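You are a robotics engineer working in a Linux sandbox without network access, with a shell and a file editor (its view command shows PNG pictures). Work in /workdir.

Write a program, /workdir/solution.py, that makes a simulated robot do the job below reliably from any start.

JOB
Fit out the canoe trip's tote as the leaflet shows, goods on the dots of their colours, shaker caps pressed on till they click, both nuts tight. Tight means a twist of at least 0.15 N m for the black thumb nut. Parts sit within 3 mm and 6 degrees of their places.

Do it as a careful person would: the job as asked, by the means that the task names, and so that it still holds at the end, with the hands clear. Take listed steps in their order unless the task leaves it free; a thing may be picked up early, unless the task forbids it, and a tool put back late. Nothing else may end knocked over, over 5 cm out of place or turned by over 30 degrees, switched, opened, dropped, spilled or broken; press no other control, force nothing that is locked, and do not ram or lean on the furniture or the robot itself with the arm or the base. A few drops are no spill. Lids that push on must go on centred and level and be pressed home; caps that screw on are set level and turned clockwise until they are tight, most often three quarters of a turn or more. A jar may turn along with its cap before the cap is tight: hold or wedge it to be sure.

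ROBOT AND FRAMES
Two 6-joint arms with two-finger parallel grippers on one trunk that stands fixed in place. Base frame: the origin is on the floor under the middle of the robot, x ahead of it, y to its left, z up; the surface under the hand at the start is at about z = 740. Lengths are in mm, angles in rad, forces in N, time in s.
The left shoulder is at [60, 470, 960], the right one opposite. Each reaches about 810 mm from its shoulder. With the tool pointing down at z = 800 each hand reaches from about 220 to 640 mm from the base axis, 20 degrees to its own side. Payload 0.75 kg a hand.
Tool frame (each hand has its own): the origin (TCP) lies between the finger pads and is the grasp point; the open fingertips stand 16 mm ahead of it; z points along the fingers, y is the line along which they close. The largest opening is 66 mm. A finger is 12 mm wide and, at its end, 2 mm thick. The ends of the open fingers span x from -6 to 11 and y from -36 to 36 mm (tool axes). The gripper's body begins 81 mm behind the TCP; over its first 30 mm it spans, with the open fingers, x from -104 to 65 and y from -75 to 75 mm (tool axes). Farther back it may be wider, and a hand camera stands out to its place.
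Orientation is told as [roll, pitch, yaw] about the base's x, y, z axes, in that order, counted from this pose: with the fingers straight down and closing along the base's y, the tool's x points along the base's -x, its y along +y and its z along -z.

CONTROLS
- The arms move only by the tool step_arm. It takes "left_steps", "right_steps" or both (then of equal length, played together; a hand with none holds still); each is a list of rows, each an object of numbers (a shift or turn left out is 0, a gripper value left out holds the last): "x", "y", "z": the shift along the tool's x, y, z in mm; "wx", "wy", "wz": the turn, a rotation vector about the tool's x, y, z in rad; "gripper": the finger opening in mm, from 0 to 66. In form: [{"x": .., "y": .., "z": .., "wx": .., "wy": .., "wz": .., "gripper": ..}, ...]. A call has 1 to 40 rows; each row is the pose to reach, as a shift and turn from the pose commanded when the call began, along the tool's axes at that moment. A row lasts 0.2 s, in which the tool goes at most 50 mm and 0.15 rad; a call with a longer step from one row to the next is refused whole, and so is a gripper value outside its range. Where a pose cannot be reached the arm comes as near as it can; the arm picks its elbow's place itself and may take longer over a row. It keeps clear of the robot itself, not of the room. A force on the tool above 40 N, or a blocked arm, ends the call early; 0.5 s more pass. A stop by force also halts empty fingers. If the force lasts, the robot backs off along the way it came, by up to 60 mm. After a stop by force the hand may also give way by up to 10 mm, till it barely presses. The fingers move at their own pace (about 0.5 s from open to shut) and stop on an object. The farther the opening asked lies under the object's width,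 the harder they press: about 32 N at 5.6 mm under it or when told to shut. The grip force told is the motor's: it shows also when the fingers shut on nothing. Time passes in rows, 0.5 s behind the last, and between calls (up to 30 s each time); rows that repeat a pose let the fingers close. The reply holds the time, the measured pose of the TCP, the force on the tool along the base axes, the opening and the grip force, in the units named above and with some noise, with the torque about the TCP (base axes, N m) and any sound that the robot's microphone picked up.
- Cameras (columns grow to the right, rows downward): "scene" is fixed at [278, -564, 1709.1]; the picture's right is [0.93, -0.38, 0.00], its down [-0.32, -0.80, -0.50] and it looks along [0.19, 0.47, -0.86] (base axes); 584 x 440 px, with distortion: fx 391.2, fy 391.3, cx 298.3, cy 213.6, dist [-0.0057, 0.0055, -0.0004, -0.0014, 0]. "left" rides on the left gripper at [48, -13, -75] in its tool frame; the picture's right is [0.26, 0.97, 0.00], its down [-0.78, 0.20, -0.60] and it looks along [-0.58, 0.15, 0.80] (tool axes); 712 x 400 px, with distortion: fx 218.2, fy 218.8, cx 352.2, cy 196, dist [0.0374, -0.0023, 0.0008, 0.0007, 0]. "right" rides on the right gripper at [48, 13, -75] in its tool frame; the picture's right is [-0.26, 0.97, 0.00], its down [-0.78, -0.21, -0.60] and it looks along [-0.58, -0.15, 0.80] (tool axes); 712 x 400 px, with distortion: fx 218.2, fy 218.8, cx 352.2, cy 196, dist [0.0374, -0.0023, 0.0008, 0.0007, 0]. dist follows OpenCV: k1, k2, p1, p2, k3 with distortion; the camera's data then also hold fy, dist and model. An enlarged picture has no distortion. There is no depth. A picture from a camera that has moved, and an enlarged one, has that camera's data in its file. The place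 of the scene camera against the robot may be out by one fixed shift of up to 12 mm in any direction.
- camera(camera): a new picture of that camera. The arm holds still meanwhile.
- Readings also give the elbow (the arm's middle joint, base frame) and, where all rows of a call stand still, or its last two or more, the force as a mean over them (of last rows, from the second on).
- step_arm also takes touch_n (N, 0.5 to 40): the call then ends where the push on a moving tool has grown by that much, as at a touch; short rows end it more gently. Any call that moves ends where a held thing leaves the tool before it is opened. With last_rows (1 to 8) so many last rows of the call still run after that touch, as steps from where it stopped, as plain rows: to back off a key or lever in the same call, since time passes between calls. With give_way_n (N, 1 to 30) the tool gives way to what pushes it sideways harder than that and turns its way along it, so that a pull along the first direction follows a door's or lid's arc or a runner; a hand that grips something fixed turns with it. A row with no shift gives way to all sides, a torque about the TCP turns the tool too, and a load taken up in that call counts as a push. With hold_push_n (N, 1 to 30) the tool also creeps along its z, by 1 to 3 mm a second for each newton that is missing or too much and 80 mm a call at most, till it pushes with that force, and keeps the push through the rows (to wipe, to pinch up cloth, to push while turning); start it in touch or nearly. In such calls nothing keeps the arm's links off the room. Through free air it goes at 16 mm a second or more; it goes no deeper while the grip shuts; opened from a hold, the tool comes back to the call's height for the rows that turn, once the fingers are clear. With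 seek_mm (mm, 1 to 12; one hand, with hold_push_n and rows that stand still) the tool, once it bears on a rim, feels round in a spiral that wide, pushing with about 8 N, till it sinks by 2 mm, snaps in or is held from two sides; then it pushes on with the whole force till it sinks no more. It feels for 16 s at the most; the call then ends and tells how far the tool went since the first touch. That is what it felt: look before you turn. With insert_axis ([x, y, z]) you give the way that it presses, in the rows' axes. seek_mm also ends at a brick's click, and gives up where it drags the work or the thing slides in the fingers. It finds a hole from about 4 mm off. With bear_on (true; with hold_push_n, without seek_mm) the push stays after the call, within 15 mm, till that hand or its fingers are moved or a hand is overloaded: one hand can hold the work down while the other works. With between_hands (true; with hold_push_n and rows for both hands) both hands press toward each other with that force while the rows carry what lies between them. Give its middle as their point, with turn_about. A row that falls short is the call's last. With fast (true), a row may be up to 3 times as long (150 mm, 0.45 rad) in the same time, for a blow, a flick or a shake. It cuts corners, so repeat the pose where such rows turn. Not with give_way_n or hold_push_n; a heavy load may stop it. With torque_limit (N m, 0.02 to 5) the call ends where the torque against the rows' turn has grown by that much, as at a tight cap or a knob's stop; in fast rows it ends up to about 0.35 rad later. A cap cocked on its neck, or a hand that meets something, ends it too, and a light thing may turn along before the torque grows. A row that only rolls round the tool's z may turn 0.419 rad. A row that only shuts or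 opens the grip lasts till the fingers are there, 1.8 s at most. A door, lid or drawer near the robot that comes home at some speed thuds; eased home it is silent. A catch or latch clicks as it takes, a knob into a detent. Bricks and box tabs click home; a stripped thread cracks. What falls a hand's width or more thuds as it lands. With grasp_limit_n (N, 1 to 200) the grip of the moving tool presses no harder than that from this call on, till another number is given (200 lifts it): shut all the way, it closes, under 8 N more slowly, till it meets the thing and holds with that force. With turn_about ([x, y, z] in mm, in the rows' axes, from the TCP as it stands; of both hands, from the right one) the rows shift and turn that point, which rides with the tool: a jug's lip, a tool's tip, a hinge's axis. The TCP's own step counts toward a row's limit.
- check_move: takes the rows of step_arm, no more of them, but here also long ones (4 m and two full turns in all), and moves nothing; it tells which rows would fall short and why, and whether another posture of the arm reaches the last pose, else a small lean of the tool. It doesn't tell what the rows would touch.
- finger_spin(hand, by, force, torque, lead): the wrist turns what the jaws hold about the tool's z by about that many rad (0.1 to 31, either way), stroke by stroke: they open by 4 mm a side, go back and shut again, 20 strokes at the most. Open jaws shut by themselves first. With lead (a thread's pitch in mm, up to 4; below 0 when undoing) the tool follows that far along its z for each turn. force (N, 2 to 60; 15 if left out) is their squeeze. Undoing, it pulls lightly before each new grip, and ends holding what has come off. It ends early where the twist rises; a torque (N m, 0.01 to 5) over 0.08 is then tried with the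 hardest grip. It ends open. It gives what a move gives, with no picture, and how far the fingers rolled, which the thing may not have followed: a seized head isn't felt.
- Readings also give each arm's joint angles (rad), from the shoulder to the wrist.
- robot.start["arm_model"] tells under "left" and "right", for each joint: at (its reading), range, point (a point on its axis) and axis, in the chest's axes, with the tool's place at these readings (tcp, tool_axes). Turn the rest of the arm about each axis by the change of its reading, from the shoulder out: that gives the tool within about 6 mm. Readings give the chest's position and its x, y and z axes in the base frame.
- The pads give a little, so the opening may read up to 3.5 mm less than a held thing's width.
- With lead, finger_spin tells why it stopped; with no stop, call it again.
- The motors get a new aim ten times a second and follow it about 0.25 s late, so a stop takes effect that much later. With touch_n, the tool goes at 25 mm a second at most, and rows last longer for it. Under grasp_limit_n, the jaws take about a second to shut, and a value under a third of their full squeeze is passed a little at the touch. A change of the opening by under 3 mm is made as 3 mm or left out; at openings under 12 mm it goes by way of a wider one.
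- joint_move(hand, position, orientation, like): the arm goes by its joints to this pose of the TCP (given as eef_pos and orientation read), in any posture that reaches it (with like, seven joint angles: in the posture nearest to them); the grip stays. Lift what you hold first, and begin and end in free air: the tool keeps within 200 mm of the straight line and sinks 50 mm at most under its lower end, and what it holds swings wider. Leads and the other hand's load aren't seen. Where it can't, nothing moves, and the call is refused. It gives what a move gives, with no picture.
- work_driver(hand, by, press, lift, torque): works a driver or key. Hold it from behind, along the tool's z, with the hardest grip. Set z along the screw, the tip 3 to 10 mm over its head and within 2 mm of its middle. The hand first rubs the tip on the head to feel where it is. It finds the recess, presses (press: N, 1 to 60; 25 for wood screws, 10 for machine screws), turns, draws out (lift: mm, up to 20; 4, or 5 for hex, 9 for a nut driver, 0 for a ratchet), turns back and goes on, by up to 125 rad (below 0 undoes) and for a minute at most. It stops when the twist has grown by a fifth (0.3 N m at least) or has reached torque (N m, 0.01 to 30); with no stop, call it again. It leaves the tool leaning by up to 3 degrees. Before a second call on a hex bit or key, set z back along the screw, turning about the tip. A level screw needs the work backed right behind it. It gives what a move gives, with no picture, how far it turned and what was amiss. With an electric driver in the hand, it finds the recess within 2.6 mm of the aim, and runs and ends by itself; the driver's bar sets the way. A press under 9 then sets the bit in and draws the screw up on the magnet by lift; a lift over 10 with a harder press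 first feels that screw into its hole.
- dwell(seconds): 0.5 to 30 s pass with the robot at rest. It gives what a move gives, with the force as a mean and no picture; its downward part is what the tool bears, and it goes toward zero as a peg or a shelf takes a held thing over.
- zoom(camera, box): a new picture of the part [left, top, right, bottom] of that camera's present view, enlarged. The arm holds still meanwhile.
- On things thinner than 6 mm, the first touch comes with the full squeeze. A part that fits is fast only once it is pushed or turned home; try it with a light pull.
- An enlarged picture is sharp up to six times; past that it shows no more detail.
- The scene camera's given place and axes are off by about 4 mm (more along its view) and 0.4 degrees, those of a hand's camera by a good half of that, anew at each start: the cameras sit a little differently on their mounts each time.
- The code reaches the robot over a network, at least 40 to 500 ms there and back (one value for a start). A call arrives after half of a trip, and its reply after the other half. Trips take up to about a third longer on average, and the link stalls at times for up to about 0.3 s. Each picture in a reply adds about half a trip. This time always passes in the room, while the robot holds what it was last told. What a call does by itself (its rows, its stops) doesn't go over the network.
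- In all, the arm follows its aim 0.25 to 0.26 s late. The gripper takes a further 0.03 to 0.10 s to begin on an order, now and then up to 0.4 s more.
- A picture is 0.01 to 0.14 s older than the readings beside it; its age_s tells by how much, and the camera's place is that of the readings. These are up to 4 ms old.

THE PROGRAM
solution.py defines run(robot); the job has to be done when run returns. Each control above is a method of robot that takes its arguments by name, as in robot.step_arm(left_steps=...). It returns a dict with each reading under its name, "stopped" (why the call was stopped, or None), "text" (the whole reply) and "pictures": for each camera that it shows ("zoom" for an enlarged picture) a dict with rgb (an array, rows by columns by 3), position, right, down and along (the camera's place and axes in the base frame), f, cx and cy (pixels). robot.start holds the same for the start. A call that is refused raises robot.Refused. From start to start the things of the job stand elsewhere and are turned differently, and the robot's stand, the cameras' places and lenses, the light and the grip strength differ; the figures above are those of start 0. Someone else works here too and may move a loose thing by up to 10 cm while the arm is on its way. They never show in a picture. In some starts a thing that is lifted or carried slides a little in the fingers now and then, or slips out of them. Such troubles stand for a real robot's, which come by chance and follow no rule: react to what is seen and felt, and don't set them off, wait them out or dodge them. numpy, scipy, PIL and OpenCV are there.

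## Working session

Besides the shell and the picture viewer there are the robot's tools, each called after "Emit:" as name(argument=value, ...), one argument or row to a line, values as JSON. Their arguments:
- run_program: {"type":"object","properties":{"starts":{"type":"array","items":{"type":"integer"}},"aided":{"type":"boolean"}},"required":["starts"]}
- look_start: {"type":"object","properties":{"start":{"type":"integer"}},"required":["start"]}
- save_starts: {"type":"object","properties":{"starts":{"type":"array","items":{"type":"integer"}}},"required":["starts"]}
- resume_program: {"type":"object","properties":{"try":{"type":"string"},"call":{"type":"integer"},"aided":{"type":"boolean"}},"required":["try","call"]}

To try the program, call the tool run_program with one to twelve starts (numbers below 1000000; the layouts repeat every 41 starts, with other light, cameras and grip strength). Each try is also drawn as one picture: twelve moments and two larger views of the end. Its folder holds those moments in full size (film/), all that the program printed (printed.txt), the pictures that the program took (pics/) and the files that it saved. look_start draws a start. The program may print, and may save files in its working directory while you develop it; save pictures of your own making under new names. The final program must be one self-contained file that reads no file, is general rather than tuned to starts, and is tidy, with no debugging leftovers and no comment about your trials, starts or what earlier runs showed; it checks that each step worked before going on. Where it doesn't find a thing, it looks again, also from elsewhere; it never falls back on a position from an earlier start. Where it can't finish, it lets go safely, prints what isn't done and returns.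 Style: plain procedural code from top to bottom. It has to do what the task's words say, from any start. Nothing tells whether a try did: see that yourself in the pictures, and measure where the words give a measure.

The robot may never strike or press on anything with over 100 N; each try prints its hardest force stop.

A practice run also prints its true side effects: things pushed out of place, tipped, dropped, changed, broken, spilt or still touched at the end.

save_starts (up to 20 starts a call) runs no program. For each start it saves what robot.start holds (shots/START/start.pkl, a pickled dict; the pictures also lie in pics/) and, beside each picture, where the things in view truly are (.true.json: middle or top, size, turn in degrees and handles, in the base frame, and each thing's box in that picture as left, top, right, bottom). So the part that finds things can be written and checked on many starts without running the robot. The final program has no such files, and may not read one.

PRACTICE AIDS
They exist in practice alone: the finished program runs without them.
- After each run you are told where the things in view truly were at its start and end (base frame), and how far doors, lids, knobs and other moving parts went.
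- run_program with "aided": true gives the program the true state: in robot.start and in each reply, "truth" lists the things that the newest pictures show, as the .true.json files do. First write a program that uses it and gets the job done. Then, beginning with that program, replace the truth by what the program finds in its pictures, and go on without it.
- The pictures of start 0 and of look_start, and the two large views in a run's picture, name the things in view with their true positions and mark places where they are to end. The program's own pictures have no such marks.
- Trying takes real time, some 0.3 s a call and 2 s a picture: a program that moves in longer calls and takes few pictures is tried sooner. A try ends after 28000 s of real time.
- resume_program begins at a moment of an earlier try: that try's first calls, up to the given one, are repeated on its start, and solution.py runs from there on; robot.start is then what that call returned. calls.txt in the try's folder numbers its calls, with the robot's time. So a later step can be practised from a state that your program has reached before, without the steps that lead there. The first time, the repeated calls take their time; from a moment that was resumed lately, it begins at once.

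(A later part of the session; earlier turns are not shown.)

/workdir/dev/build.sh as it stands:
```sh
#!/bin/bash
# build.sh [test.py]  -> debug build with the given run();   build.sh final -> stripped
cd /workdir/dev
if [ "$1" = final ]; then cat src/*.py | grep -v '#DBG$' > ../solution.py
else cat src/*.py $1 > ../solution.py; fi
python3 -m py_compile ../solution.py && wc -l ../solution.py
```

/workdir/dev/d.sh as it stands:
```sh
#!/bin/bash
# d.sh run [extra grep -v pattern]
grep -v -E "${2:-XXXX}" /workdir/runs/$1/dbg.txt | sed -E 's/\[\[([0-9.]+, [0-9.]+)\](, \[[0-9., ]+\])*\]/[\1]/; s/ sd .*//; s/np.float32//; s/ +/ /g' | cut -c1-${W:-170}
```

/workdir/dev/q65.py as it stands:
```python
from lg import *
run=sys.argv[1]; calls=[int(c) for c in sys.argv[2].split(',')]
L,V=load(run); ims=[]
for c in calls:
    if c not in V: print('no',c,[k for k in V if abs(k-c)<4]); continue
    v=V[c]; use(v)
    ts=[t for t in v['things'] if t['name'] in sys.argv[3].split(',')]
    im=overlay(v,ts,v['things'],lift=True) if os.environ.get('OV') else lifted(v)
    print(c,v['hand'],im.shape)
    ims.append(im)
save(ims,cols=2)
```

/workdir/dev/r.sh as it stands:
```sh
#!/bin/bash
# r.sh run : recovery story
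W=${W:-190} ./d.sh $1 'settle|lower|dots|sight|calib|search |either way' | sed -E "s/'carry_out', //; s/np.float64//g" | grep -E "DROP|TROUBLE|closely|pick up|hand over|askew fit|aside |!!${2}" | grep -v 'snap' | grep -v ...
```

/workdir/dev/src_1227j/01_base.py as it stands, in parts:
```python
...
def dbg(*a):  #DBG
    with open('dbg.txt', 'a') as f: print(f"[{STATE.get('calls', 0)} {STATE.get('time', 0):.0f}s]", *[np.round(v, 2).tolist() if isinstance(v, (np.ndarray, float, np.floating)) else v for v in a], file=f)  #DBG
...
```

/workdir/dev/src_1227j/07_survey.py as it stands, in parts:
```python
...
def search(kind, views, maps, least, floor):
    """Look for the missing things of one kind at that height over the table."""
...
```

```bash
cd /workdir/dev; ls ../runs/071_start312 | head -30 | tr '\n' ' '; echo; for s in 312 313 314 315 316 317 318 319 320 321 322 323; do echo -n "$s snaps $(grep -c 'heard: snap' ../runs/071_start$s/dbg.txt) thud $(grep -ci thud ../runs/071_start$s/dbg.txt) twists: "; python3 - $s <<'E'
import re,sys
o=[]
for l in open(f'/workdir/runs/071_start{sys.argv[1]}/dbg.txt'):
    if 'KEEP k2' in l and l.split()[-1] in('k21','k22'): o.append('|')
    m=re.search(r'twists (\[.*\])',l)
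    if m: o.append(str(max(eval(m[1]))))
print(' '.join(o))
E
done; for s in 315 320 321; do ./r.sh 071_start$s | head -12 | cut -c1-190; echo; done
```

```text
calls.txt dbg.txt film film.png k0.pkl k1.pkl k10.pkl k11.pkl k12.pkl k13.pkl k14.pkl k15.pkl k16.pkl k17.pkl k18.pkl k19.pkl k2.pkl k20.pkl k21.pkl k22.pkl k3.pkl k4.pkl k5.pkl k6.pkl k7.pkl k8.pkl k9.pkl log.pkl pics printed.txt 
312 snaps 4 thud 0 twists: | 0.35 0.29 | 0.26 0.31
313 snaps 4 thud 0 twists: | 0.31 0.3 | 0.32 0.3
314 snaps 4 thud 0 twists: | 0.23 0.32 | 0.32 0.35
315 snaps 4 thud 0 twists: | 0.25 0.3 | 0.29 0.31
316 snaps 4 thud 0 twists: | 0.22 0.34 | 0.41 0.37
317 snaps 4 thud 0 twists: | 0.36 0.25 | 0.3 0.22
318 snaps 4 thud 0 twists: | 0.31 0.34 | 0.3 0.34
319 snaps 4 thud 0 twists: | 0.33 0.3 | 0.33 0.24
320 snaps 4 thud 0 twists: | 0.3 0.31 | 0.3 0.3
321 snaps 4 thud 0 twists: | 0.26 0.32 | 0.19 0.28 0.26
322 snaps 4 thud 0 twists: | 0.31 0.24 | 0.31 0.33
323 snaps 4 thud 0 twists: | 0.29 0.3 | 0.2 0.35 0.3
[89 146s] aside bar left 0.02 [1.5, 0.0, 19.5, 0.0, 180.0, 0.0] [446.03, 475.45, 740.0, 0.0, 0.0, -29.63]
[509 1018s] TROUBLE the pepper shaker doesn't show in the tote ['put_cap', 'sits_on_dot']

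[389 794s] TROUBLE the cinnamon shaker isn't where it was ['put_good', 'fetch', 'take', 'grasp', 'look_before_grasp', 'fit_standing']
[459 920s] !! right ['stopped in row 5 (right hand): the held thing left the tool; the commanded pose is now the measured one']
[459 920s] TROUBLE the right hand was stopped on its way up ['put_good', 'fetch', 'take', 'lift']
[507 993s] closely salt shaker 0.7200000286102295 345 [400.31, -437.68, 740.87, -0.31, 0.0, -0.0]
[507 993s] closely salt shaker 0.5400000214576721 191 [400.31, -437.4, 821.03, -179.61, -0.0, -0.01]
[586 1168s] TROUBLE the right hand can't reach along its line ['put_cap', 'glide']

[354 802s] !! right ['stopped in row 6 (right hand): the held thing left the tool; the commanded pose is now the measured one']
[354 802s] TROUBLE the right hand was stopped on its way ['put_good', 'travel', 'follow']
[402 884s] closely pepper shaker 0.5600000023841858 344 [436.66, -201.81, 740.33, -0.19, 0.15, -0.0]
[402 884s] closely pepper shaker 0.7599999904632568 185 [436.83, -201.5, 814.41, 179.8, -0.0, -0.2]
[472 1048s] !! right ['stopped in row 5 (right hand): the held thing left the tool; the commanded pose is now the measured one']
[472 1048s] TROUBLE the right hand was stopped on its way up ['put_good', 'fetch', 'take', 'lift']
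[520 1132s] closely chili shaker 0.6200000047683716 338 [366.96, -182.95, 739.97, -0.16, 0.13, 20.08]
[520 1132s] closely chili shaker 0.8399999737739563 185 [367.09, -182.65, 814.14, 177.08, 31.35, -0.1]
[757 1724s] !! left ['stopped in row 33 (left hand): the held thing left the tool; the commanded pose is now the measured one']
[757 1724s] TROUBLE the left hand was stopped on its way ['start_nut', 'fetch', 'set_down', 'travel', 'follow']
[805 1804s] closely nut 0.7699999809265137 151 [252.07, 2.55, 738.7, -1.23, -0.44, 0.0]
[805 1804s] closely nut 0.49000000953674316 179 [252.23, 2.41, 754.19, -179.22, -0.0, 0.97]
```

View /workdir/runs/071_start321/film.png

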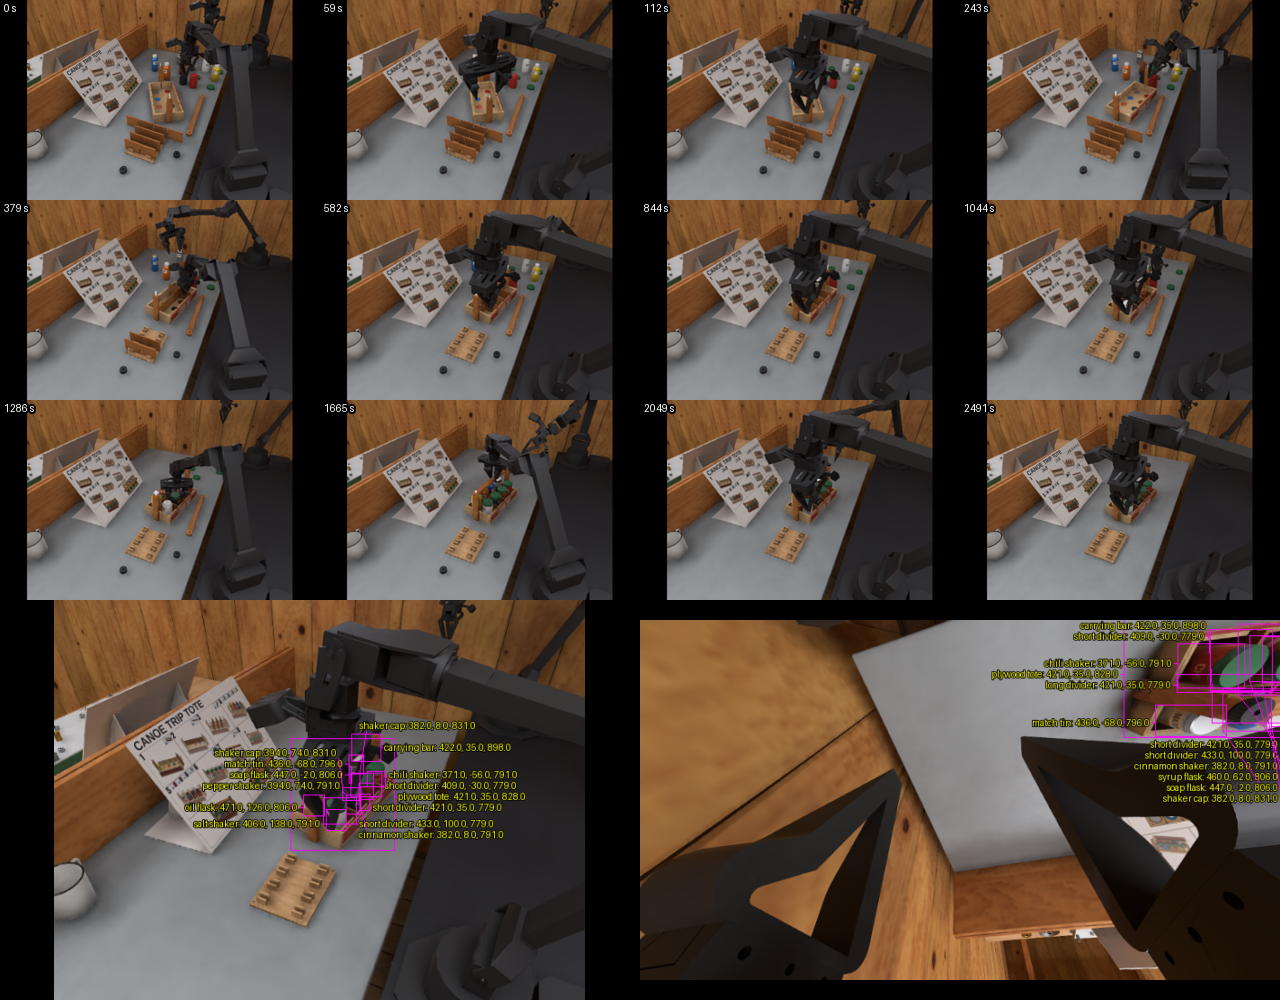

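```bash
cd /workdir/dev; ./d.sh 071_start315 "grep -vE 'xxx'" | awk -F'[][ ]' '$2>=488 && $2<=580' | head -34 | cut -c1-170; echo; ./d.sh 071_start320 "grep -vE 'xxx'" | awk -F'[][ ]' '$2>=572 && $2<=600' | head -20 | cut -c1-170;  OV=1 python3 q65.py 071_start315 506,507,508,509 "pepper shaker"
```

```text
[490 982s] settle right 2 0.27 [-0.67]
[491 983s] lower -1 [0.04, 0.59, 0.31, -0.02, 0.24, -0.16] [-1.9, -7.4, 3.0]
[492 985s] press 14 [0.3, -0.47, -0.88] [2.5, 5.3, 17.3]
[493 987s] !! right ['heard: snap']
[493 987s] press 18 [0.05, -1.18, -1.83] [0.7, -1.3, 19.0]
[499 1000s] settle right 5 0.99 [-1.52]
[500 1001s] lower -2.5 [2.03, 0.88, 1.22, -0.13, -0.53, 0.32] [-0.3, -1.6, 7.8]
[502 1006s] settle right 2 0.36 [-1.28]
[503 1007s] lower -2.5 [1.12, 0.41, 1.51, -0.02, -0.37, 0.09] [2.8, 4.9, 7.2]
[507 1012s] fit tote 0.69 1910 moved [-0.19, 0.31, -0.07, 0.11, -0.0, -0.0]
[507 1012s] rider pepper shaker 0.24 [-2.84, -2.47, -0.06]
[509 1018s] fit tote 0.7 1802 moved [0.08, -0.3, -0.36, 0.06, 0.01, -0.22]
[509 1018s] rider pepper shaker 0.22 [-1.24, 1.4, -0.01]
[509 1018s] TROUBLE the pepper shaker doesn't show in the tote ['carry_out', 'put_cap', 'sits_on_dot']
[509 1018s] KEEP trouble508
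[553 1076s] search bar 0.0 [0.7200000286102295]
[553 1076s] search capped shaker 0.0 []
[553 1076s] search capped shaker 9.0 [0.7400000095367432]
[553 1076s] search cap 0.0 [0.7799999713897705, 0.7699999809265137, 0.75]
[553 1076s] search nut 0.0 [0.6700000166893005, 0.6700000166893005]
[553 1076s] plan pepper shaker right 0.62 12.0 False [277.38, 94.18, 748.82]
[555 1090s] fit tote 0.69 1484 moved [0.39, -0.33, 0.63, -0.15, -0.15, 0.12]
[555 1090s] rider pepper shaker 0.84 [0.13, 0.03, -0.57]
[561 1103s] settle right 4 1.03 [-0.99]
[562 1104s] gripped pepper shaker 46.2 [0.87, 0.01, 1.33, 0.12, 0.13, 0.06]
[565 1108s] held pepper shaker [0.72, 291.0] 0.75 slid [-0.33, 0.25, 0.43, -0.18, -0.74, 0.04] base [0.3, 0.55, -0.38, 0.05, 0.01, 0.05]
[568 1114s] settle right 1 0.7 [0.24]
[569 1115s] lower -2.5 [0.99, -0.35, 0.26, 0.03, 0.0, -0.15] [0.0, -2.8, 6.8]
[573 1120s] fit tote 0.77 2019 moved [0.09, 0.09, -0.23, 0.1, 0.08, -0.04]
[573 1120s] rider pepper shaker 0.78 [0.17, -0.36, 0.16]
[573 1120s] on dot pepper shaker 1.01
[573 1120s] KEEP k14
[573 1120s] plan cap right 0.22 0.0 False [291.71, 28.68, 825.02]
[575 1126s] fit cap 0.73 212 moved [0.21, -0.16, -0.19, -0.02, 0.08, -0.0]

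[573 1140s] settle right 5 0.8 [-1.5]
[574 1141s] lower -2.5 [0.21, -0.16, 0.47, -0.0, 0.04, 0.27] [-3.5, -4.2, -1.2]
[578 1146s] fit tote 0.8 1801 moved [0.14, -0.02, 0.57, 0.06, -0.15, 0.04]
[578 1146s] rider pepper shaker 0.63 [-0.4, -0.65, 0.03]
[578 1146s] on dot pepper shaker 1.01
[578 1146s] KEEP k14
[578 1146s] plan cap right 0.23 0.0 False [379.89, 8.04, 825.91]
[580 1155s] fit cap 0.72 213 moved [0.67, 0.22, -0.21, 0.02, 0.09, 0.0]
[582 1158s] settle right 1 0.73 [0.68]
[583 1161s] gripped cap 45.9 [0.72, -0.22, 1.22, 0.51, 0.6, 0.29]
[586 1168s] held cap [0.88, 174.0] 0.74 slid [0.49, 0.14, 0.35, -0.08, -3.61, -0.0] base [0.02, 0.18, -0.11, 0.04, -0.15, 0.07]
[586 1168s] rider cinnamon shaker 0.63 [-0.04, 0.21, 0.1]
[586 1168s] TROUBLE the right hand can't reach along its line ['carry_out', 'put_cap', 'glide']
[586 1168s] KEEP trouble585
[587 1168s] held cap [0.87, 199.0] 0.0 slid [-0.04, 0.08, -0.02, -0.11, -0.09, -0.01] base [-0.04, 0.08, -0.02, -0.11, -0.09, -0.01]
[589 1175s] held cap [0.81, 199.0] 0.0 slid [-0.05, -0.05, 0.16, 0.04, -0.05, 0.0] base [-0.05, -0.05, 0.16, 0.04, -0.05, 0.0]
[591 1180s] settle right 2 1.2 [-0.48]
[592 1182s] lower -3 [-0.45, 0.82, -0.0, 0.39, 0.03, 0.34] [-1.4, 0.2, 9.2]
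no 506 [507, 509]
507 right (398, 712, 3)
no 508 [507, 509]
509 right (398, 712, 3)
```

View /workdir/pics/a.png

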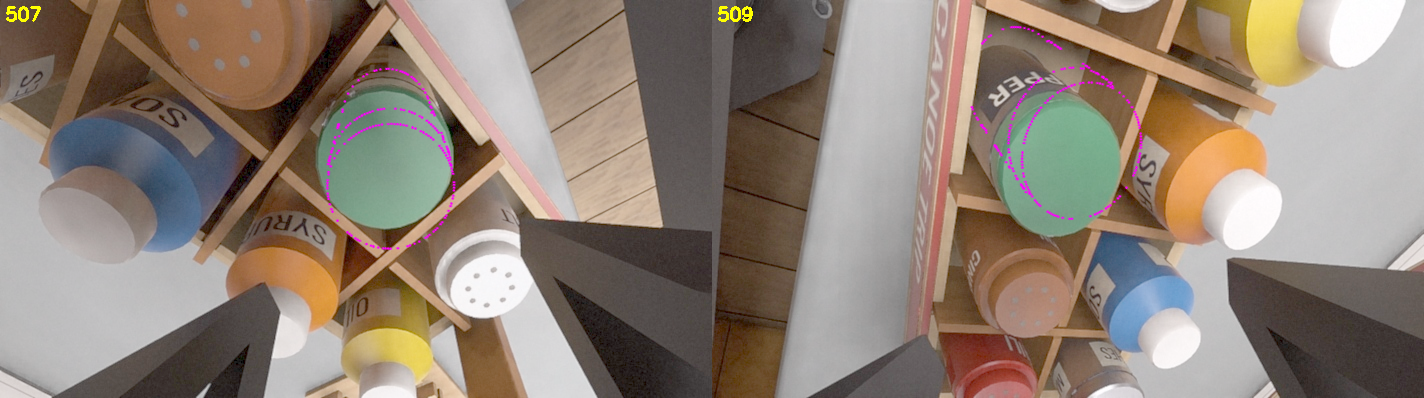

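```bash
cd /workdir/dev; ./build.sh final; python3 lint.py; cp ../solution.py final_1227j.py; grep -nE "DBG|dbg|pickle|open\(|LOG|traceback|time\.|truth" ../solution.py | head
```

```text
2792 ../solution.py
undefined []
long []
>120: 0
def spacing 34
def spacing 2381
def spacing 2747
[]
['xyz', 'force', 'x', 'y', 'z', 'wx', 'wy', 'wz', 'stopped', 'out of reach', 'snap', 'right palm', ' palm', 'stable', 'pictures', 'zoom', 'down', 'along', 'position', 'jac', 'clip', 'there is no place for the tote where the hands reach all of it', 'no hand can slide the tote', 'the long divider', 'the check of the goods', 'the bar', 'starting', 'tightening', 'a step keeps failing']
```

Emit:
run_program(
  starts=[324,325,326,327,328,329,330,331,332,333,334,335],
)

```text
start 324: the program ran to its end; ended at 2451 s after 1079 calls; force stops 0; side effects: none; picture: runs/072_start324/film.png
truly, at the start (base frame, mm): plywood tote middle [521.0, 2.0, 828.0], turned -89.0 degrees; long divider middle [520.0, 220.0, 778.0], turned 0.0 degrees; short divider middle [520.0, 260.0, 778.0], turned 0.0 degrees; short divider middle [520.0, 300.0, 778.0], turned 0.0 degrees; short divider middle [520.0, 340.0, 778.0], turned 0.0 degrees; salt shaker middle [427.0, -302.0, 782.0], turned -21.0 degrees; pepper shaker middle [653.0, 56.0, 782.0], turned 86.0 degrees; cinnamon shaker middle [677.0, -428.0, 782.0], turned -84.0 degrees; chili shaker middle [367.0, -380.0, 782.0], turned -83.0 degrees; oil flask middle [560.0, -458.0, 797.0], turned -121.0 degrees; syrup flask middle [649.0, -211.0, 797.0], turned -17.0 degrees; soap flask middle [542.0, -210.0, 797.0], turned -138.0 degrees; match tin middle [697.0, -326.0, 787.0], turned 142.0 degrees; carrying bar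 middle [368.0, 12.0, 748.0], turned -87.0 degrees; shaker cap middle [600.0, -365.0, 747.0], turned -88.0 degrees; shaker cap middle [390.0, -203.0, 747.0], turned -117.0 degrees
truly, at the end (base frame, mm): plywood tote middle [401.0, 25.0, 828.0], turned -91.0 degrees; long divider middle [401.0, 25.0, 779.0], turned -91.0 degrees; short divider middle [400.0, -40.0, 779.0], turned -1.0 degrees; short divider middle [401.0, 25.0, 779.0], turned -1.0 degrees; short divider middle [402.0, 91.0, 779.0], turned -1.0 degrees; salt shaker middle [370.0, 125.0, 791.0], turned 29.0 degrees; pepper shaker middle [369.0, 58.0, 791.0], turned 155.0 degrees; cinnamon shaker middle [368.0, -7.0, 791.0], turned -34.0 degrees; chili shaker middle [366.0, -73.0, 791.0], turned -94.0 degrees; oil flask middle [435.0, 123.0, 806.0], turned 38.0 degrees; syrup flask middle [435.0, 59.0, 806.0], turned 13.0 degrees; soap flask middle [434.0, -8.0, 806.0], turned -118.0 degrees; match tin middle [433.0, -74.0, 796.0], turned 71.0 degrees; carrying bar middle [400.0, 25.0, 898.0], turned -91.0 degrees; shaker cap middle [370.0, 125.0, 831.0], turned -39.0 degrees; shaker cap middle [369.0, 58.0, 831.0], turned -97.0 degrees

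start 325: the program ran to its end; ended at 2220 s after 947 calls; force stops 0; side effects: none; picture: runs/072_start325/film.png
truly, at the start (base frame, mm): plywood tote middle [449.0, 32.0, 828.0], turned -90.0 degrees; long divider middle [420.0, 220.0, 778.0], turned 0.0 degrees; short divider middle [420.0, 260.0, 778.0], turned 0.0 degrees; short divider middle [420.0, 300.0, 778.0], turned 0.0 degrees; short divider middle [420.0, 340.0, 778.0], turned 0.0 degrees; salt shaker middle [371.0, -342.0, 782.0], turned -83.0 degrees; pepper shaker middle [323.0, -147.0, 782.0], turned 146.0 degrees; cinnamon shaker middle [504.0, -178.0, 782.0], turned -78.0 degrees; chili shaker middle [582.0, -59.0, 782.0], turned -104.0 degrees; oil flask middle [521.0, -265.0, 797.0], turned 28.0 degrees; syrup flask middle [693.0, -347.0, 797.0], turned -77.0 degrees; soap flask middle [442.0, -342.0, 797.0], turned 79.0 degrees; match tin middle [523.0, -465.0, 787.0], turned -126.0 degrees; carrying bar middle [251.0, 180.0, 748.0], turned 88.0 degrees; shaker cap middle [419.0, -230.0, 747.0], turned -152.0 degrees; shaker cap middle [307.0, -251.0, 747.0], turned 61.0 degrees
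truly, at the end (base frame, mm): plywood tote middle [403.0, 31.0, 828.0], turned -101.0 degrees; long divider middle [403.0, 32.0, 779.0], turned -101.0 degrees; short divider middle [391.0, -34.0, 779.0], turned -11.0 degrees; short divider middle [403.0, 31.0, 779.0], turned -11.0 degrees; short divider middle [415.0, 96.0, 779.0], turned -11.0 degrees; salt shaker middle [388.0, 134.0, 791.0], turned -15.0 degrees; pepper shaker middle [377.0, 71.0, 791.0], turned 139.0 degrees; cinnamon shaker middle [364.0, 5.0, 791.0], turned -59.0 degrees; chili shaker middle [352.0, -60.0, 791.0], turned -115.0 degrees; oil flask middle [452.0, 121.0, 806.0], turned 69.0 degrees; syrup flask middle [441.0, 59.0, 806.0], turned -38.0 degrees; soap flask middle [429.0, -6.0, 806.0], turned 108.0 degrees; match tin middle [416.0, -71.0, 796.0], turned -57.0 degrees; carrying bar middle [402.0, 32.0, 898.0], turned 79.0 degrees; shaker cap middle [364.0, 5.0, 831.0], turned -134.0 degrees; shaker cap middle [377.0, 71.0, 831.0], turned 60.0 degrees
Mishap: the pepper shaker isn't in the fingers.

start 326: the program ran to its end; ended at 2773 s after 1135 calls; force stops 0; side effects: none; picture: runs/072_start326/film.png
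truly, at the start (base frame, mm): plywood tote middle [470.0, -3.0, 828.0], turned 179.0 degrees; long divider middle [420.0, 220.0, 778.0], turned 0.0 degrees; short divider middle [420.0, 260.0, 778.0], turned 0.0 degrees; short divider middle [420.0, 300.0, 778.0], turned 0.0 degrees; short divider middle [420.0, 340.0, 778.0], turned 0.0 degrees; salt shaker middle [291.0, -277.0, 782.0], turned -126.0 degrees; pepper shaker middle [596.0, -186.0, 782.0], turned -13.0 degrees; cinnamon shaker middle [678.0, -251.0, 782.0], turned 158.0 degrees; chili shaker middle [448.0, -520.0, 782.0], turned 6.0 degrees; oil flask middle [461.0, -382.0, 797.0], turned -89.0 degrees; syrup flask middle [553.0, -317.0, 797.0], turned -88.0 degrees; soap flask middle [350.0, -161.0, 797.0], turned 113.0 degrees; match tin middle [539.0, -424.0, 787.0], turned 129.0 degrees; carrying bar middle [279.0, 17.0, 748.0], turned -92.0 degrees; shaker cap middle [483.0, -164.0, 747.0], turned 113.0 degrees; shaker cap middle [448.0, -301.0, 747.0], turned 154.0 degrees
truly, at the end (base frame, mm): plywood tote middle [341.0, 34.0, 828.0], turned 104.0 degrees; long divider middle [341.0, 34.0, 779.0], turned 104.0 degrees; short divider middle [357.0, -30.0, 779.0], turned 14.0 degrees; short divider middle [341.0, 34.0, 779.0], turned 14.0 degrees; short divider middle [325.0, 97.0, 779.0], turned 14.0 degrees; salt shaker middle [397.0, -53.0, 791.0], turned -112.0 degrees; pepper shaker middle [381.0, 9.0, 791.0], turned 49.0 degrees; cinnamon shaker middle [366.0, 74.0, 791.0], turned -168.0 degrees; chili shaker middle [348.0, 138.0, 791.0], turned 79.0 degrees; oil flask middle [333.0, -70.0, 806.0], turned -21.0 degrees; syrup flask middle [318.0, -7.0, 806.0], turned -44.0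 degrees; soap flask middle [301.0, 58.0, 806.0], turned 123.0 degrees; match tin middle [285.0, 122.0, 796.0], turned -147.0 degrees; carrying bar middle [341.0, 33.0, 898.0], turned -76.0 degrees; shaker cap middle [381.0, 9.0, 831.0], turned 136.0 degrees; shaker cap middle [366.0, 74.0, 831.0], turned 179.0 degrees
Mishap: the left hand was stopped on its way.
Mishap: the right hand was stopped on its way up.

start 327: the program ran to its end; ended at 1885 s after 906 calls; force stops 0; side effects: none; picture: runs/072_start327/film.png
truly, at the start (base frame, mm): plywood tote middle [403.0, 76.0, 828.0], turned -85.0 degrees; long divider middle [420.0, 270.0, 778.0], turned 0.0 degrees; short divider middle [420.0, 310.0, 778.0], turned 0.0 degrees; short divider middle [420.0, 350.0, 778.0], turned 0.0 degrees; short divider middle [420.0, 390.0, 778.0], turned 0.0 degrees; salt shaker middle [552.0, -43.0, 782.0], turned -43.0 degrees; pepper shaker middle [283.0, -370.0, 782.0], turned -17.0 degrees; cinnamon shaker middle [512.0, -425.0, 782.0], turned 149.0 degrees; chili shaker middle [349.0, -143.0, 782.0], turned 172.0 degrees; oil flask middle [499.0, -295.0, 797.0], turned 154.0 degrees; syrup flask middle [571.0, -159.0, 797.0], turned 157.0 degrees; soap flask middle [676.0, -183.0, 797.0], turned -10.0 degrees; match tin middle [312.0, -238.0, 787.0], turned -119.0 degrees; carrying bar middle [268.0, 54.0, 748.0], turned -85.0 degrees; shaker cap middle [410.0, -334.0, 747.0], turned -42.0 degrees; shaker cap middle [397.0, -224.0, 747.0], turned 60.0 degrees
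truly, at the end (base frame, mm): plywood tote middle [327.0, 73.0, 828.0], turned -90.0 degrees; long divider middle [328.0, 73.0, 779.0], turned -90.0 degrees; short divider middle [328.0, 7.0, 779.0], turned 0.0 degrees; short divider middle [328.0, 73.0, 779.0], turned 0.0 degrees; short divider middle [328.0, 139.0, 779.0], turned 0.0 degrees; salt shaker middle [295.0, 171.0, 791.0], turned -23.0 degrees; pepper shaker middle [293.0, 106.0, 791.0], turned 13.0 degrees; cinnamon shaker middle [294.0, 40.0, 791.0], turned -161.0 degrees; chili shaker middle [296.0, -26.0, 791.0], turned 61.0 degrees; oil flask middle [361.0, 172.0, 806.0], turned -57.0 degrees; syrup flask middle [361.0, 107.0, 806.0], turned -174.0 degrees; soap flask middle [361.0, 41.0, 806.0], turned 20.0 degrees; match tin middle [361.0, -26.0, 796.0], turned -90.0 degrees; carrying bar middle [327.0, 73.0, 898.0], turned -90.0 degrees; shaker cap middle [295.0, 171.0, 831.0], turned -62.0 degrees; shaker cap middle [293.0, 106.0, 831.0], turned 89.0 degrees

start 328: the program ran to its end; ended at 2395 s after 1002 calls; force stops 0; side effects: none; picture: runs/072_start328/film.png
truly, at the start (base frame, mm): plywood tote middle [449.0, -35.0, 828.0], turned -88.0 degrees; long divider middle [470.0, 220.0, 778.0], turned 0.0 degrees; short divider middle [470.0, 260.0, 778.0], turned 0.0 degrees; short divider middle [470.0, 300.0, 778.0], turned 0.0 degrees; short divider middle [470.0, 340.0, 778.0], turned 0.0 degrees; salt shaker middle [632.0, -78.0, 782.0], turned 179.0 degrees; pepper shaker middle [556.0, -261.0, 782.0], turned -3.0 degrees; cinnamon shaker middle [535.0, -472.0, 782.0], turned 107.0 degrees; chili shaker middle [440.0, -276.0, 782.0], turned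 156.0 degrees; oil flask middle [320.0, -463.0, 797.0], turned 138.0 degrees; syrup flask middle [579.0, -185.0, 797.0], turned 107.0 degrees; soap flask middle [438.0, -375.0, 797.0], turned -18.0 degrees; match tin middle [593.0, -372.0, 787.0], turned -175.0 degrees; carrying bar middle [336.0, -17.0, 748.0], turned -92.0 degrees; shaker cap middle [347.0, -233.0, 747.0], turned 5.0 degrees; shaker cap middle [329.0, -352.0, 747.0], turned -74.0 degrees
truly, at the end (base frame, mm): plywood tote middle [353.0, 35.0, 828.0], turned -89.0 degrees; long divider middle [353.0, 35.0, 779.0], turned -89.0 degrees; short divider middle [354.0, -31.0, 779.0], turned 1.0 degrees; short divider middle [353.0, 35.0, 779.0], turned 1.0 degrees; short divider middle [352.0, 101.0, 779.0], turned 1.0 degrees; salt shaker middle [318.0, 131.0, 791.0], turned -151.0 degrees; pepper shaker middle [318.0, 67.0, 791.0], turned 28.0 degrees; cinnamon shaker middle [320.0, 1.0, 791.0], turned 167.0 degrees; chili shaker middle [323.0, -65.0, 791.0], turned 138.0 degrees; oil flask middle [384.0, 133.0, 806.0], turned 162.0 degrees; syrup flask middle [385.0, 69.0, 806.0], turned 138.0 degrees; soap flask middle [387.0, 3.0, 806.0], turned 23.0 degrees; match tin middle [388.0, -64.0, 796.0], turned -115.0 degrees; carrying bar middle [353.0, 34.0, 898.0], turned -89.0 degrees; shaker cap middle [318.0, 67.0, 831.0], turned 30.0 degrees; shaker cap middle [320.0, 1.0, 831.0], turned -44.0 degrees

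start 329: the program ran to its end; ended at 2146 s after 1028 calls; force stops 0; side effects: none; picture: runs/072_start329/film.png
truly, at the start (base frame, mm): plywood tote middle [462.0, 4.0, 828.0], turned 88.0 degrees; long divider middle [470.0, 220.0, 778.0], turned 0.0 degrees; short divider middle [470.0, 260.0, 778.0], turned 0.0 degrees; short divider middle [470.0, 300.0, 778.0], turned 0.0 degrees; short divider middle [470.0, 340.0, 778.0], turned 0.0 degrees; salt shaker middle [492.0, -354.0, 782.0], turned -122.0 degrees; pepper shaker middle [610.0, -312.0, 782.0], turned 97.0 degrees; cinnamon shaker middle [346.0, -447.0, 782.0], turned 64.0 degrees; chili shaker middle [615.0, -81.0, 782.0], turned 133.0 degrees; oil flask middle [449.0, -224.0, 797.0], turned 171.0 degrees; syrup flask middle [718.0, -322.0, 797.0], turned -170.0 degrees; soap flask middle [315.0, -357.0, 797.0], turned 73.0 degrees; match tin middle [583.0, -483.0, 787.0], turned -84.0 degrees; carrying bar middle [339.0, 25.0, 748.0], turned -95.0 degrees; shaker cap middle [324.0, -185.0, 747.0], turned -51.0 degrees; shaker cap middle [448.0, -525.0, 747.0], turned 69.0 degrees
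truly, at the end (base frame, mm): plywood tote middle [387.0, 29.0, 828.0], turned 78.0 degrees; long divider middle [388.0, 29.0, 779.0], turned -102.0 degrees; short divider middle [373.0, -35.0, 779.0], turned 168.0 degrees; short divider middle [387.0, 29.0, 779.0], turned -12.0 degrees; short divider middle [401.0, 94.0, 779.0], turned -12.0 degrees; salt shaker middle [400.0, -74.0, 791.0], turned -95.0 degrees; pepper shaker middle [413.0, -9.0, 791.0], turned 163.0 degrees; cinnamon shaker middle [427.0, 54.0, 791.0], turned 132.0 degrees; chili shaker middle [441.0, 119.0, 791.0], turned -89.0 degrees; oil flask middle [335.0, -60.0, 806.0], turned -151.0 degrees; syrup flask middle [350.0, 5.0, 806.0], turned -131.0 degrees; soap flask middle [363.0, 69.0, 806.0], turned 111.0 degrees; match tin middle [376.0, 133.0, 796.0], turned -16.0 degrees; carrying bar middle [387.0, 29.0, 898.0], turned -102.0 degrees; shaker cap middle [413.0, -9.0, 831.0], turned -54.0 degrees; shaker cap middle [441.0, 119.0, 831.0], turned 137.0 degrees
Mishap: the chili shaker isn't where it was.

start 330: the program ran to its end; ended at 2419 s after 1008 calls; force stops 0; side effects: none; picture: runs/072_start330/film.png
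truly, at the start (base frame, mm): plywood tote middle [471.0, 45.0, 828.0], turned 49.0 degrees; long divider middle [420.0, 270.0, 778.0], turned 0.0 degrees; short divider middle [420.0, 310.0, 778.0], turned 0.0 degrees; short divider middle [420.0, 350.0, 778.0], turned 0.0 degrees; short divider middle [420.0, 390.0, 778.0], turned 0.0 degrees; salt shaker middle [740.0, -184.0, 782.0], turned 7.0 degrees; pepper shaker middle [463.0, -427.0, 782.0], turned 60.0 degrees; cinnamon shaker middle [648.0, -184.0, 782.0], turned -91.0 degrees; chili shaker middle [381.0, -172.0, 782.0], turned -100.0 degrees; oil flask middle [429.0, -291.0, 797.0], turned -115.0 degrees; syrup flask middle [278.0, -325.0, 797.0], turned 82.0 degrees; soap flask middle [459.0, -205.0, 797.0], turned 91.0 degrees; match tin middle [558.0, -179.0, 787.0], turned -78.0 degrees; carrying bar middle [268.0, 81.0, 748.0], turned -86.0 degrees; shaker cap middle [270.0, -169.0, 747.0], turned -157.0 degrees; shaker cap middle [293.0, -253.0, 747.0], turned -13.0 degrees
truly, at the end (base frame, mm): plywood tote middle [320.0, 70.0, 828.0], turned 90.0 degrees; long divider middle [320.0, 70.0, 779.0], turned -90.0 degrees; short divider middle [320.0, 4.0, 779.0], turned 0.0 degrees; short divider middle [320.0, 70.0, 779.0], turned 0.0 degrees; short divider middle [321.0, 136.0, 779.0], turned 0.0 degrees; salt shaker middle [353.0, -29.0, 791.0], turned 126.0 degrees; pepper shaker middle [354.0, 38.0, 791.0], turned 149.0 degrees; cinnamon shaker middle [353.0, 103.0, 791.0], turned -42.0 degrees; chili shaker middle [352.0, 169.0, 791.0], turned 151.0 degrees; oil flask middle [287.0, -28.0, 806.0], turned -65.0 degrees; syrup flask middle [288.0, 38.0, 806.0], turned 112.0 degrees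; soap flask middle [286.0, 103.0, 806.0], turned 122.0 degrees; match tin middle [288.0, 169.0, 796.0], turned -88.0 degrees; carrying bar middle [320.0, 70.0, 898.0], turned -90.0 degrees; shaker cap middle [354.0, 38.0, 831.0], turned -147.0 degrees; shaker cap middle [353.0, 103.0, 831.0], turned -22.0 degrees

start 331: the program ran to its end; ended at 2707 s after 1203 calls; force stops 0; side effects: none; picture: runs/072_start331/film.png
truly, at the start (base frame, mm): plywood tote middle [558.0, 4.0, 828.0], turned 127.0 degrees; long divider middle [520.0, 220.0, 778.0], turned 0.0 degrees; short divider middle [520.0, 260.0, 778.0], turned 0.0 degrees; short divider middle [520.0, 300.0, 778.0], turned 0.0 degrees; short divider middle [520.0, 340.0, 778.0], turned 0.0 degrees; salt shaker middle [463.0, -283.0, 782.0], turned 36.0 degrees; pepper shaker middle [344.0, -392.0, 782.0], turned 90.0 degrees; cinnamon shaker middle [733.0, -302.0, 782.0], turned -19.0 degrees; chili shaker middle [515.0, -391.0, 782.0], turned -60.0 degrees; oil flask middle [585.0, -243.0, 797.0], turned -46.0 degrees; syrup flask middle [702.0, -226.0, 797.0], turned -82.0 degrees; soap flask middle [642.0, -502.0, 797.0], turned -71.0 degrees; match tin middle [614.0, -363.0, 787.0], turned -71.0 degrees; carrying bar middle [360.0, 8.0, 748.0], turned -96.0 degrees; shaker cap middle [360.0, -213.0, 747.0], turned -82.0 degrees; shaker cap middle [361.0, -297.0, 747.0], turned 146.0 degrees
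truly, at the end (base frame, mm): plywood tote middle [391.0, 26.0, 828.0], turned 86.0 degrees; long divider middle [390.0, 26.0, 779.0], turned -94.0 degrees; short divider middle [386.0, -39.0, 779.0], turned -4.0 degrees; short divider middle [390.0, 26.0, 779.0], turned -3.0 degrees; short divider middle [395.0, 92.0, 779.0], turned -4.0 degrees; salt shaker middle [416.0, -76.0, 791.0], turned 51.0 degrees; pepper shaker middle [422.0, -9.0, 791.0], turned 116.0 degrees; cinnamon shaker middle [426.0, 57.0, 791.0], turned 70.0 degrees; chili shaker middle [429.0, 122.0, 791.0], turned -142.0 degrees; oil flask middle [352.0, -70.0, 806.0], turned -10.0 degrees; syrup flask middle [355.0, -4.0, 806.0], turned 3.0 degrees; soap flask middle [360.0, 62.0, 806.0], turned -5.0 degrees; match tin middle [364.0, 127.0, 796.0], turned -15.0 degrees; carrying bar middle [390.0, 27.0, 898.0], turned -94.0 degrees; shaker cap middle [422.0, -9.0, 831.0], turned -76.0 degrees; shaker cap middle [426.0, 57.0, 831.0], turned -158.0 degrees
Mishap: the left hand was stopped on its way up.

start 332: the program ran to its end; ended at 2674 s after 1318 calls; force stops 0; side effects: none; picture: runs/072_start332/film.png
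truly, at the start (base frame, mm): plywood tote middle [429.0, 55.0, 828.0], turned -91.0 degrees; long divider middle [420.0, 270.0, 778.0], turned 0.0 degrees; short divider middle [420.0, 310.0, 778.0], turned 0.0 degrees; short divider middle [420.0, 350.0, 778.0], turned 0.0 degrees; short divider middle [420.0, 390.0, 778.0], turned 0.0 degrees; salt shaker middle [436.0, -265.0, 782.0], turned -25.0 degrees; pepper shaker middle [588.0, 95.0, 782.0], turned -56.0 degrees; cinnamon shaker middle [677.0, -338.0, 782.0], turned 11.0 degrees; chili shaker middle [536.0, -208.0, 782.0], turned -29.0 degrees; oil flask middle [368.0, -390.0, 797.0], turned 2.0 degrees; syrup flask middle [462.0, -141.0, 797.0], turned -5.0 degrees; soap flask middle [508.0, -364.0, 797.0], turned -173.0 degrees; match tin middle [648.0, -190.0, 787.0], turned -157.0 degrees; carrying bar middle [286.0, 84.0, 748.0], turned 93.0 degrees; shaker cap middle [306.0, -138.0, 747.0], turned -161.0 degrees; shaker cap middle [325.0, -465.0, 747.0], turned -172.0 degrees
truly, at the end (base frame, mm): plywood tote middle [429.0, 54.0, 828.0], turned -91.0 degrees; long divider middle [428.0, 54.0, 779.0], turned -91.0 degrees; short divider middle [427.0, -12.0, 779.0], turned -1.0 degrees; short divider middle [429.0, 54.0, 779.0], turned -1.0 degrees; short divider middle [430.0, 120.0, 779.0], turned -1.0 degrees; salt shaker middle [399.0, 154.0, 791.0], turned 58.0 degrees; pepper shaker middle [396.0, 88.0, 791.0], turned -56.0 degrees; cinnamon shaker middle [394.0, 21.0, 791.0], turned 50.0 degrees; chili shaker middle [393.0, -43.0, 791.0], turned -50.0 degrees; oil flask middle [464.0, 152.0, 806.0], turned -33.0 degrees; syrup flask middle [462.0, 86.0, 806.0], turned -12.0 degrees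; soap flask middle [461.0, 21.0, 806.0], turned -142.0 degrees; match tin middle [459.0, -46.0, 796.0], turned 161.0 degrees; carrying bar middle [429.0, 55.0, 898.0], turned 88.0 degrees; shaker cap middle [396.0, 88.0, 831.0], turned -141.0 degrees; shaker cap middle [393.0, -43.0, 831.0], turned -103.0 degrees
Mishap: the soap flask doesn't go down.
Mishap: the pepper shaker doesn't show in the tote.
Mishap: the left hand was stopped on its way.

start 333: the program ran to its end; ended at 2716 s after 1127 calls; force stops 0; side effects: none; picture: runs/072_start333/film.png
truly, at the start (base frame, mm): plywood tote middle [434.0, 13.0, 828.0], turned -91.0 degrees; long divider middle [420.0, 270.0, 778.0], turned 0.0 degrees; short divider middle [420.0, 310.0, 778.0], turned 0.0 degrees; short divider middle [420.0, 350.0, 778.0], turned 0.0 degrees; short divider middle [420.0, 390.0, 778.0], turned 0.0 degrees; salt shaker middle [401.0, -217.0, 782.0], turned -54.0 degrees; pepper shaker middle [553.0, -86.0, 782.0], turned -93.0 degrees; cinnamon shaker middle [518.0, -247.0, 782.0], turned 142.0 degrees; chili shaker middle [538.0, -365.0, 782.0], turned -115.0 degrees; oil flask middle [452.0, -449.0, 797.0], turned 132.0 degrees; syrup flask middle [454.0, -371.0, 797.0], turned -1.0 degrees; soap flask middle [375.0, -331.0, 797.0], turned -53.0 degrees; match tin middle [693.0, -174.0, 787.0], turned 122.0 degrees; carrying bar middle [290.0, 42.0, 748.0], turned 88.0 degrees; shaker cap middle [298.0, -173.0, 747.0], turned -76.0 degrees; shaker cap middle [283.0, -355.0, 747.0], turned -48.0 degrees
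truly, at the end (base frame, mm): plywood tote middle [305.0, 69.0, 828.0], turned -90.0 degrees; long divider middle [305.0, 69.0, 779.0], turned -90.0 degrees; short divider middle [304.0, 3.0, 779.0], turned 0.0 degrees; short divider middle [305.0, 69.0, 779.0], turned 0.0 degrees; short divider middle [305.0, 135.0, 779.0], turned 0.0 degrees; salt shaker middle [272.0, 168.0, 791.0], turned -4.0 degrees; pepper shaker middle [271.0, 102.0, 791.0], turned 0.0 degrees; chili shaker middle [271.0, -30.0, 791.0], turned -115.0 degrees; oil flask middle [337.0, 167.0, 806.0], turned -85.0 degrees; syrup flask middle [337.0, 102.0, 806.0], turned 78.0 degrees; soap flask middle [338.0, 37.0, 806.0], turned -14.0 degrees; match tin middle [337.0, -30.0, 796.0], turned -128.0 degrees; carrying bar middle [304.0, 68.0, 898.0], turned 90.0 degrees; shaker cap middle [271.0, 102.0, 831.0], turned -57.0 degrees; shaker cap middle [272.0, 168.0, 831.0], turned 67.0 degrees; shaker cap middle [271.0, 36.0, 831.0], turned -26.0 degrees
Mishap: the right hand was stopped on its way.
Mishap: the pepper shaker doesn't go down.
Mishap: the right hand was stopped on its way up.

start 334: the program ran to its end; ended at 2751 s after 1141 calls; force stops 0; side effects: none; picture: runs/072_start334/film.png
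truly, at the start (base frame, mm): plywood tote middle [596.0, 81.0, 828.0], turned 107.0 degrees; long divider middle [520.0, 270.0, 778.0], turned 0.0 degrees; short divider middle [520.0, 310.0, 778.0], turned 0.0 degrees; short divider middle [520.0, 350.0, 778.0], turned 0.0 degrees; short divider middle [520.0, 390.0, 778.0], turned 0.0 degrees; salt shaker middle [435.0, -425.0, 782.0], turned 92.0 degrees; pepper shaker middle [557.0, -151.0, 782.0], turned 124.0 degrees; cinnamon shaker middle [637.0, -239.0, 782.0], turned -7.0 degrees; chili shaker middle [371.0, -177.0, 782.0], turned -88.0 degrees; oil flask middle [527.0, -250.0, 797.0], turned -38.0 degrees; syrup flask middle [714.0, -308.0, 797.0], turned 59.0 degrees; soap flask middle [716.0, -147.0, 797.0], turned -166.0 degrees; match tin middle [662.0, -443.0, 787.0], turned 136.0 degrees; carrying bar middle [386.0, 29.0, 748.0], turned 102.0 degrees; shaker cap middle [461.0, -332.0, 747.0], turned 64.0 degrees; shaker cap middle [368.0, -310.0, 747.0], turned 98.0 degrees
truly, at the end (base frame, mm): plywood tote middle [404.0, 55.0, 828.0], turned 91.0 degrees; long divider middle [404.0, 55.0, 779.0], turned -89.0 degrees; short divider middle [405.0, -11.0, 779.0], turned 1.0 degrees; short divider middle [404.0, 55.0, 779.0], turned 1.0 degrees; short divider middle [404.0, 121.0, 779.0], turned 1.0 degrees; salt shaker middle [437.0, -43.0, 791.0], turned 122.0 degrees; pepper shaker middle [438.0, 21.0, 791.0], turned 133.0 degrees; cinnamon shaker middle [435.0, 87.0, 791.0], turned 62.0 degrees; chili shaker middle [437.0, 153.0, 791.0], turned 172.0 degrees; oil flask middle [372.0, -44.0, 806.0], turned 12.0 degrees; syrup flask middle [372.0, 22.0, 806.0], turned 99.0 degrees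; soap flask middle [371.0, 88.0, 806.0], turned -166.0 degrees; match tin middle [371.0, 154.0, 796.0], turned -85.0 degrees; carrying bar middle [404.0, 55.0, 898.0], turned 90.0 degrees; shaker cap middle [438.0, 21.0, 831.0], turned 93.0 degrees; shaker cap middle [435.0, 87.0, 831.0], turned 103.0 degrees
Mishap: the cap isn't where it was.

start 335: the program ran to its end; ended at 2302 s after 995 calls; force stops 0; side effects: none; picture: runs/072_start335/film.png
truly, at the start (base frame, mm): plywood tote middle [410.0, 77.0, 828.0], turned -86.0 degrees; long divider middle [420.0, 270.0, 778.0], turned 0.0 degrees; short divider middle [420.0, 310.0, 778.0], turned 0.0 degrees; short divider middle [420.0, 350.0, 778.0], turned 0.0 degrees; short divider middle [420.0, 390.0, 778.0], turned 0.0 degrees; salt shaker middle [398.0, -250.0, 782.0], turned 165.0 degrees; pepper shaker middle [550.0, 130.0, 782.0], turned 48.0 degrees; cinnamon shaker middle [565.0, 38.0, 782.0], turned -6.0 degrees; oil flask middle [366.0, -176.0, 797.0], turned -10.0 degrees; syrup flask middle [544.0, -132.0, 797.0], turned -156.0 degrees; soap flask middle [551.0, -275.0, 797.0], turned -62.0 degrees; match tin middle [562.0, -47.0, 787.0], turned 65.0 degrees; carrying bar middle [271.0, 52.0, 748.0], turned -87.0 degrees; shaker cap middle [279.0, -198.0, 747.0], turned -109.0 degrees; shaker cap middle [329.0, -424.0, 747.0], turned -160.0 degrees; shaker cap middle [460.0, -322.0, 747.0], turned 175.0 degrees
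truly, at the end (base frame, mm): plywood tote middle [408.0, 76.0, 828.0], turned -87.0 degrees; long divider middle [408.0, 76.0, 779.0], turned 92.0 degrees; short divider middle [411.0, 10.0, 779.0], turned 3.0 degrees; short divider middle [408.0, 76.0, 779.0], turned 3.0 degrees; short divider middle [405.0, 142.0, 779.0], turned 3.0 degrees; salt shaker middle [370.0, 173.0, 791.0], turned -69.0 degrees; pepper shaker middle [373.0, 107.0, 791.0], turned 32.0 degrees; cinnamon shaker middle [376.0, 41.0, 791.0], turned -23.0 degrees; chili shaker middle [379.0, -25.0, 791.0], turned -178.0 degrees; oil flask middle [436.0, 177.0, 806.0], turned 144.0 degrees; syrup flask middle [441.0, 111.0, 806.0], turned -133.0 degrees; soap flask middle [442.0, 45.0, 806.0], turned -29.0 degrees; match tin middle [445.0, -21.0, 796.0], turned 48.0 degrees; carrying bar middle [408.0, 76.0, 898.0], turned -88.0 degrees; shaker cap middle [373.0, 107.0, 831.0], turned -5.0 degrees; shaker cap middle [379.0, -25.0, 831.0], turned -96.0 degrees
Mishap: the salt shaker isn't where it was.
```

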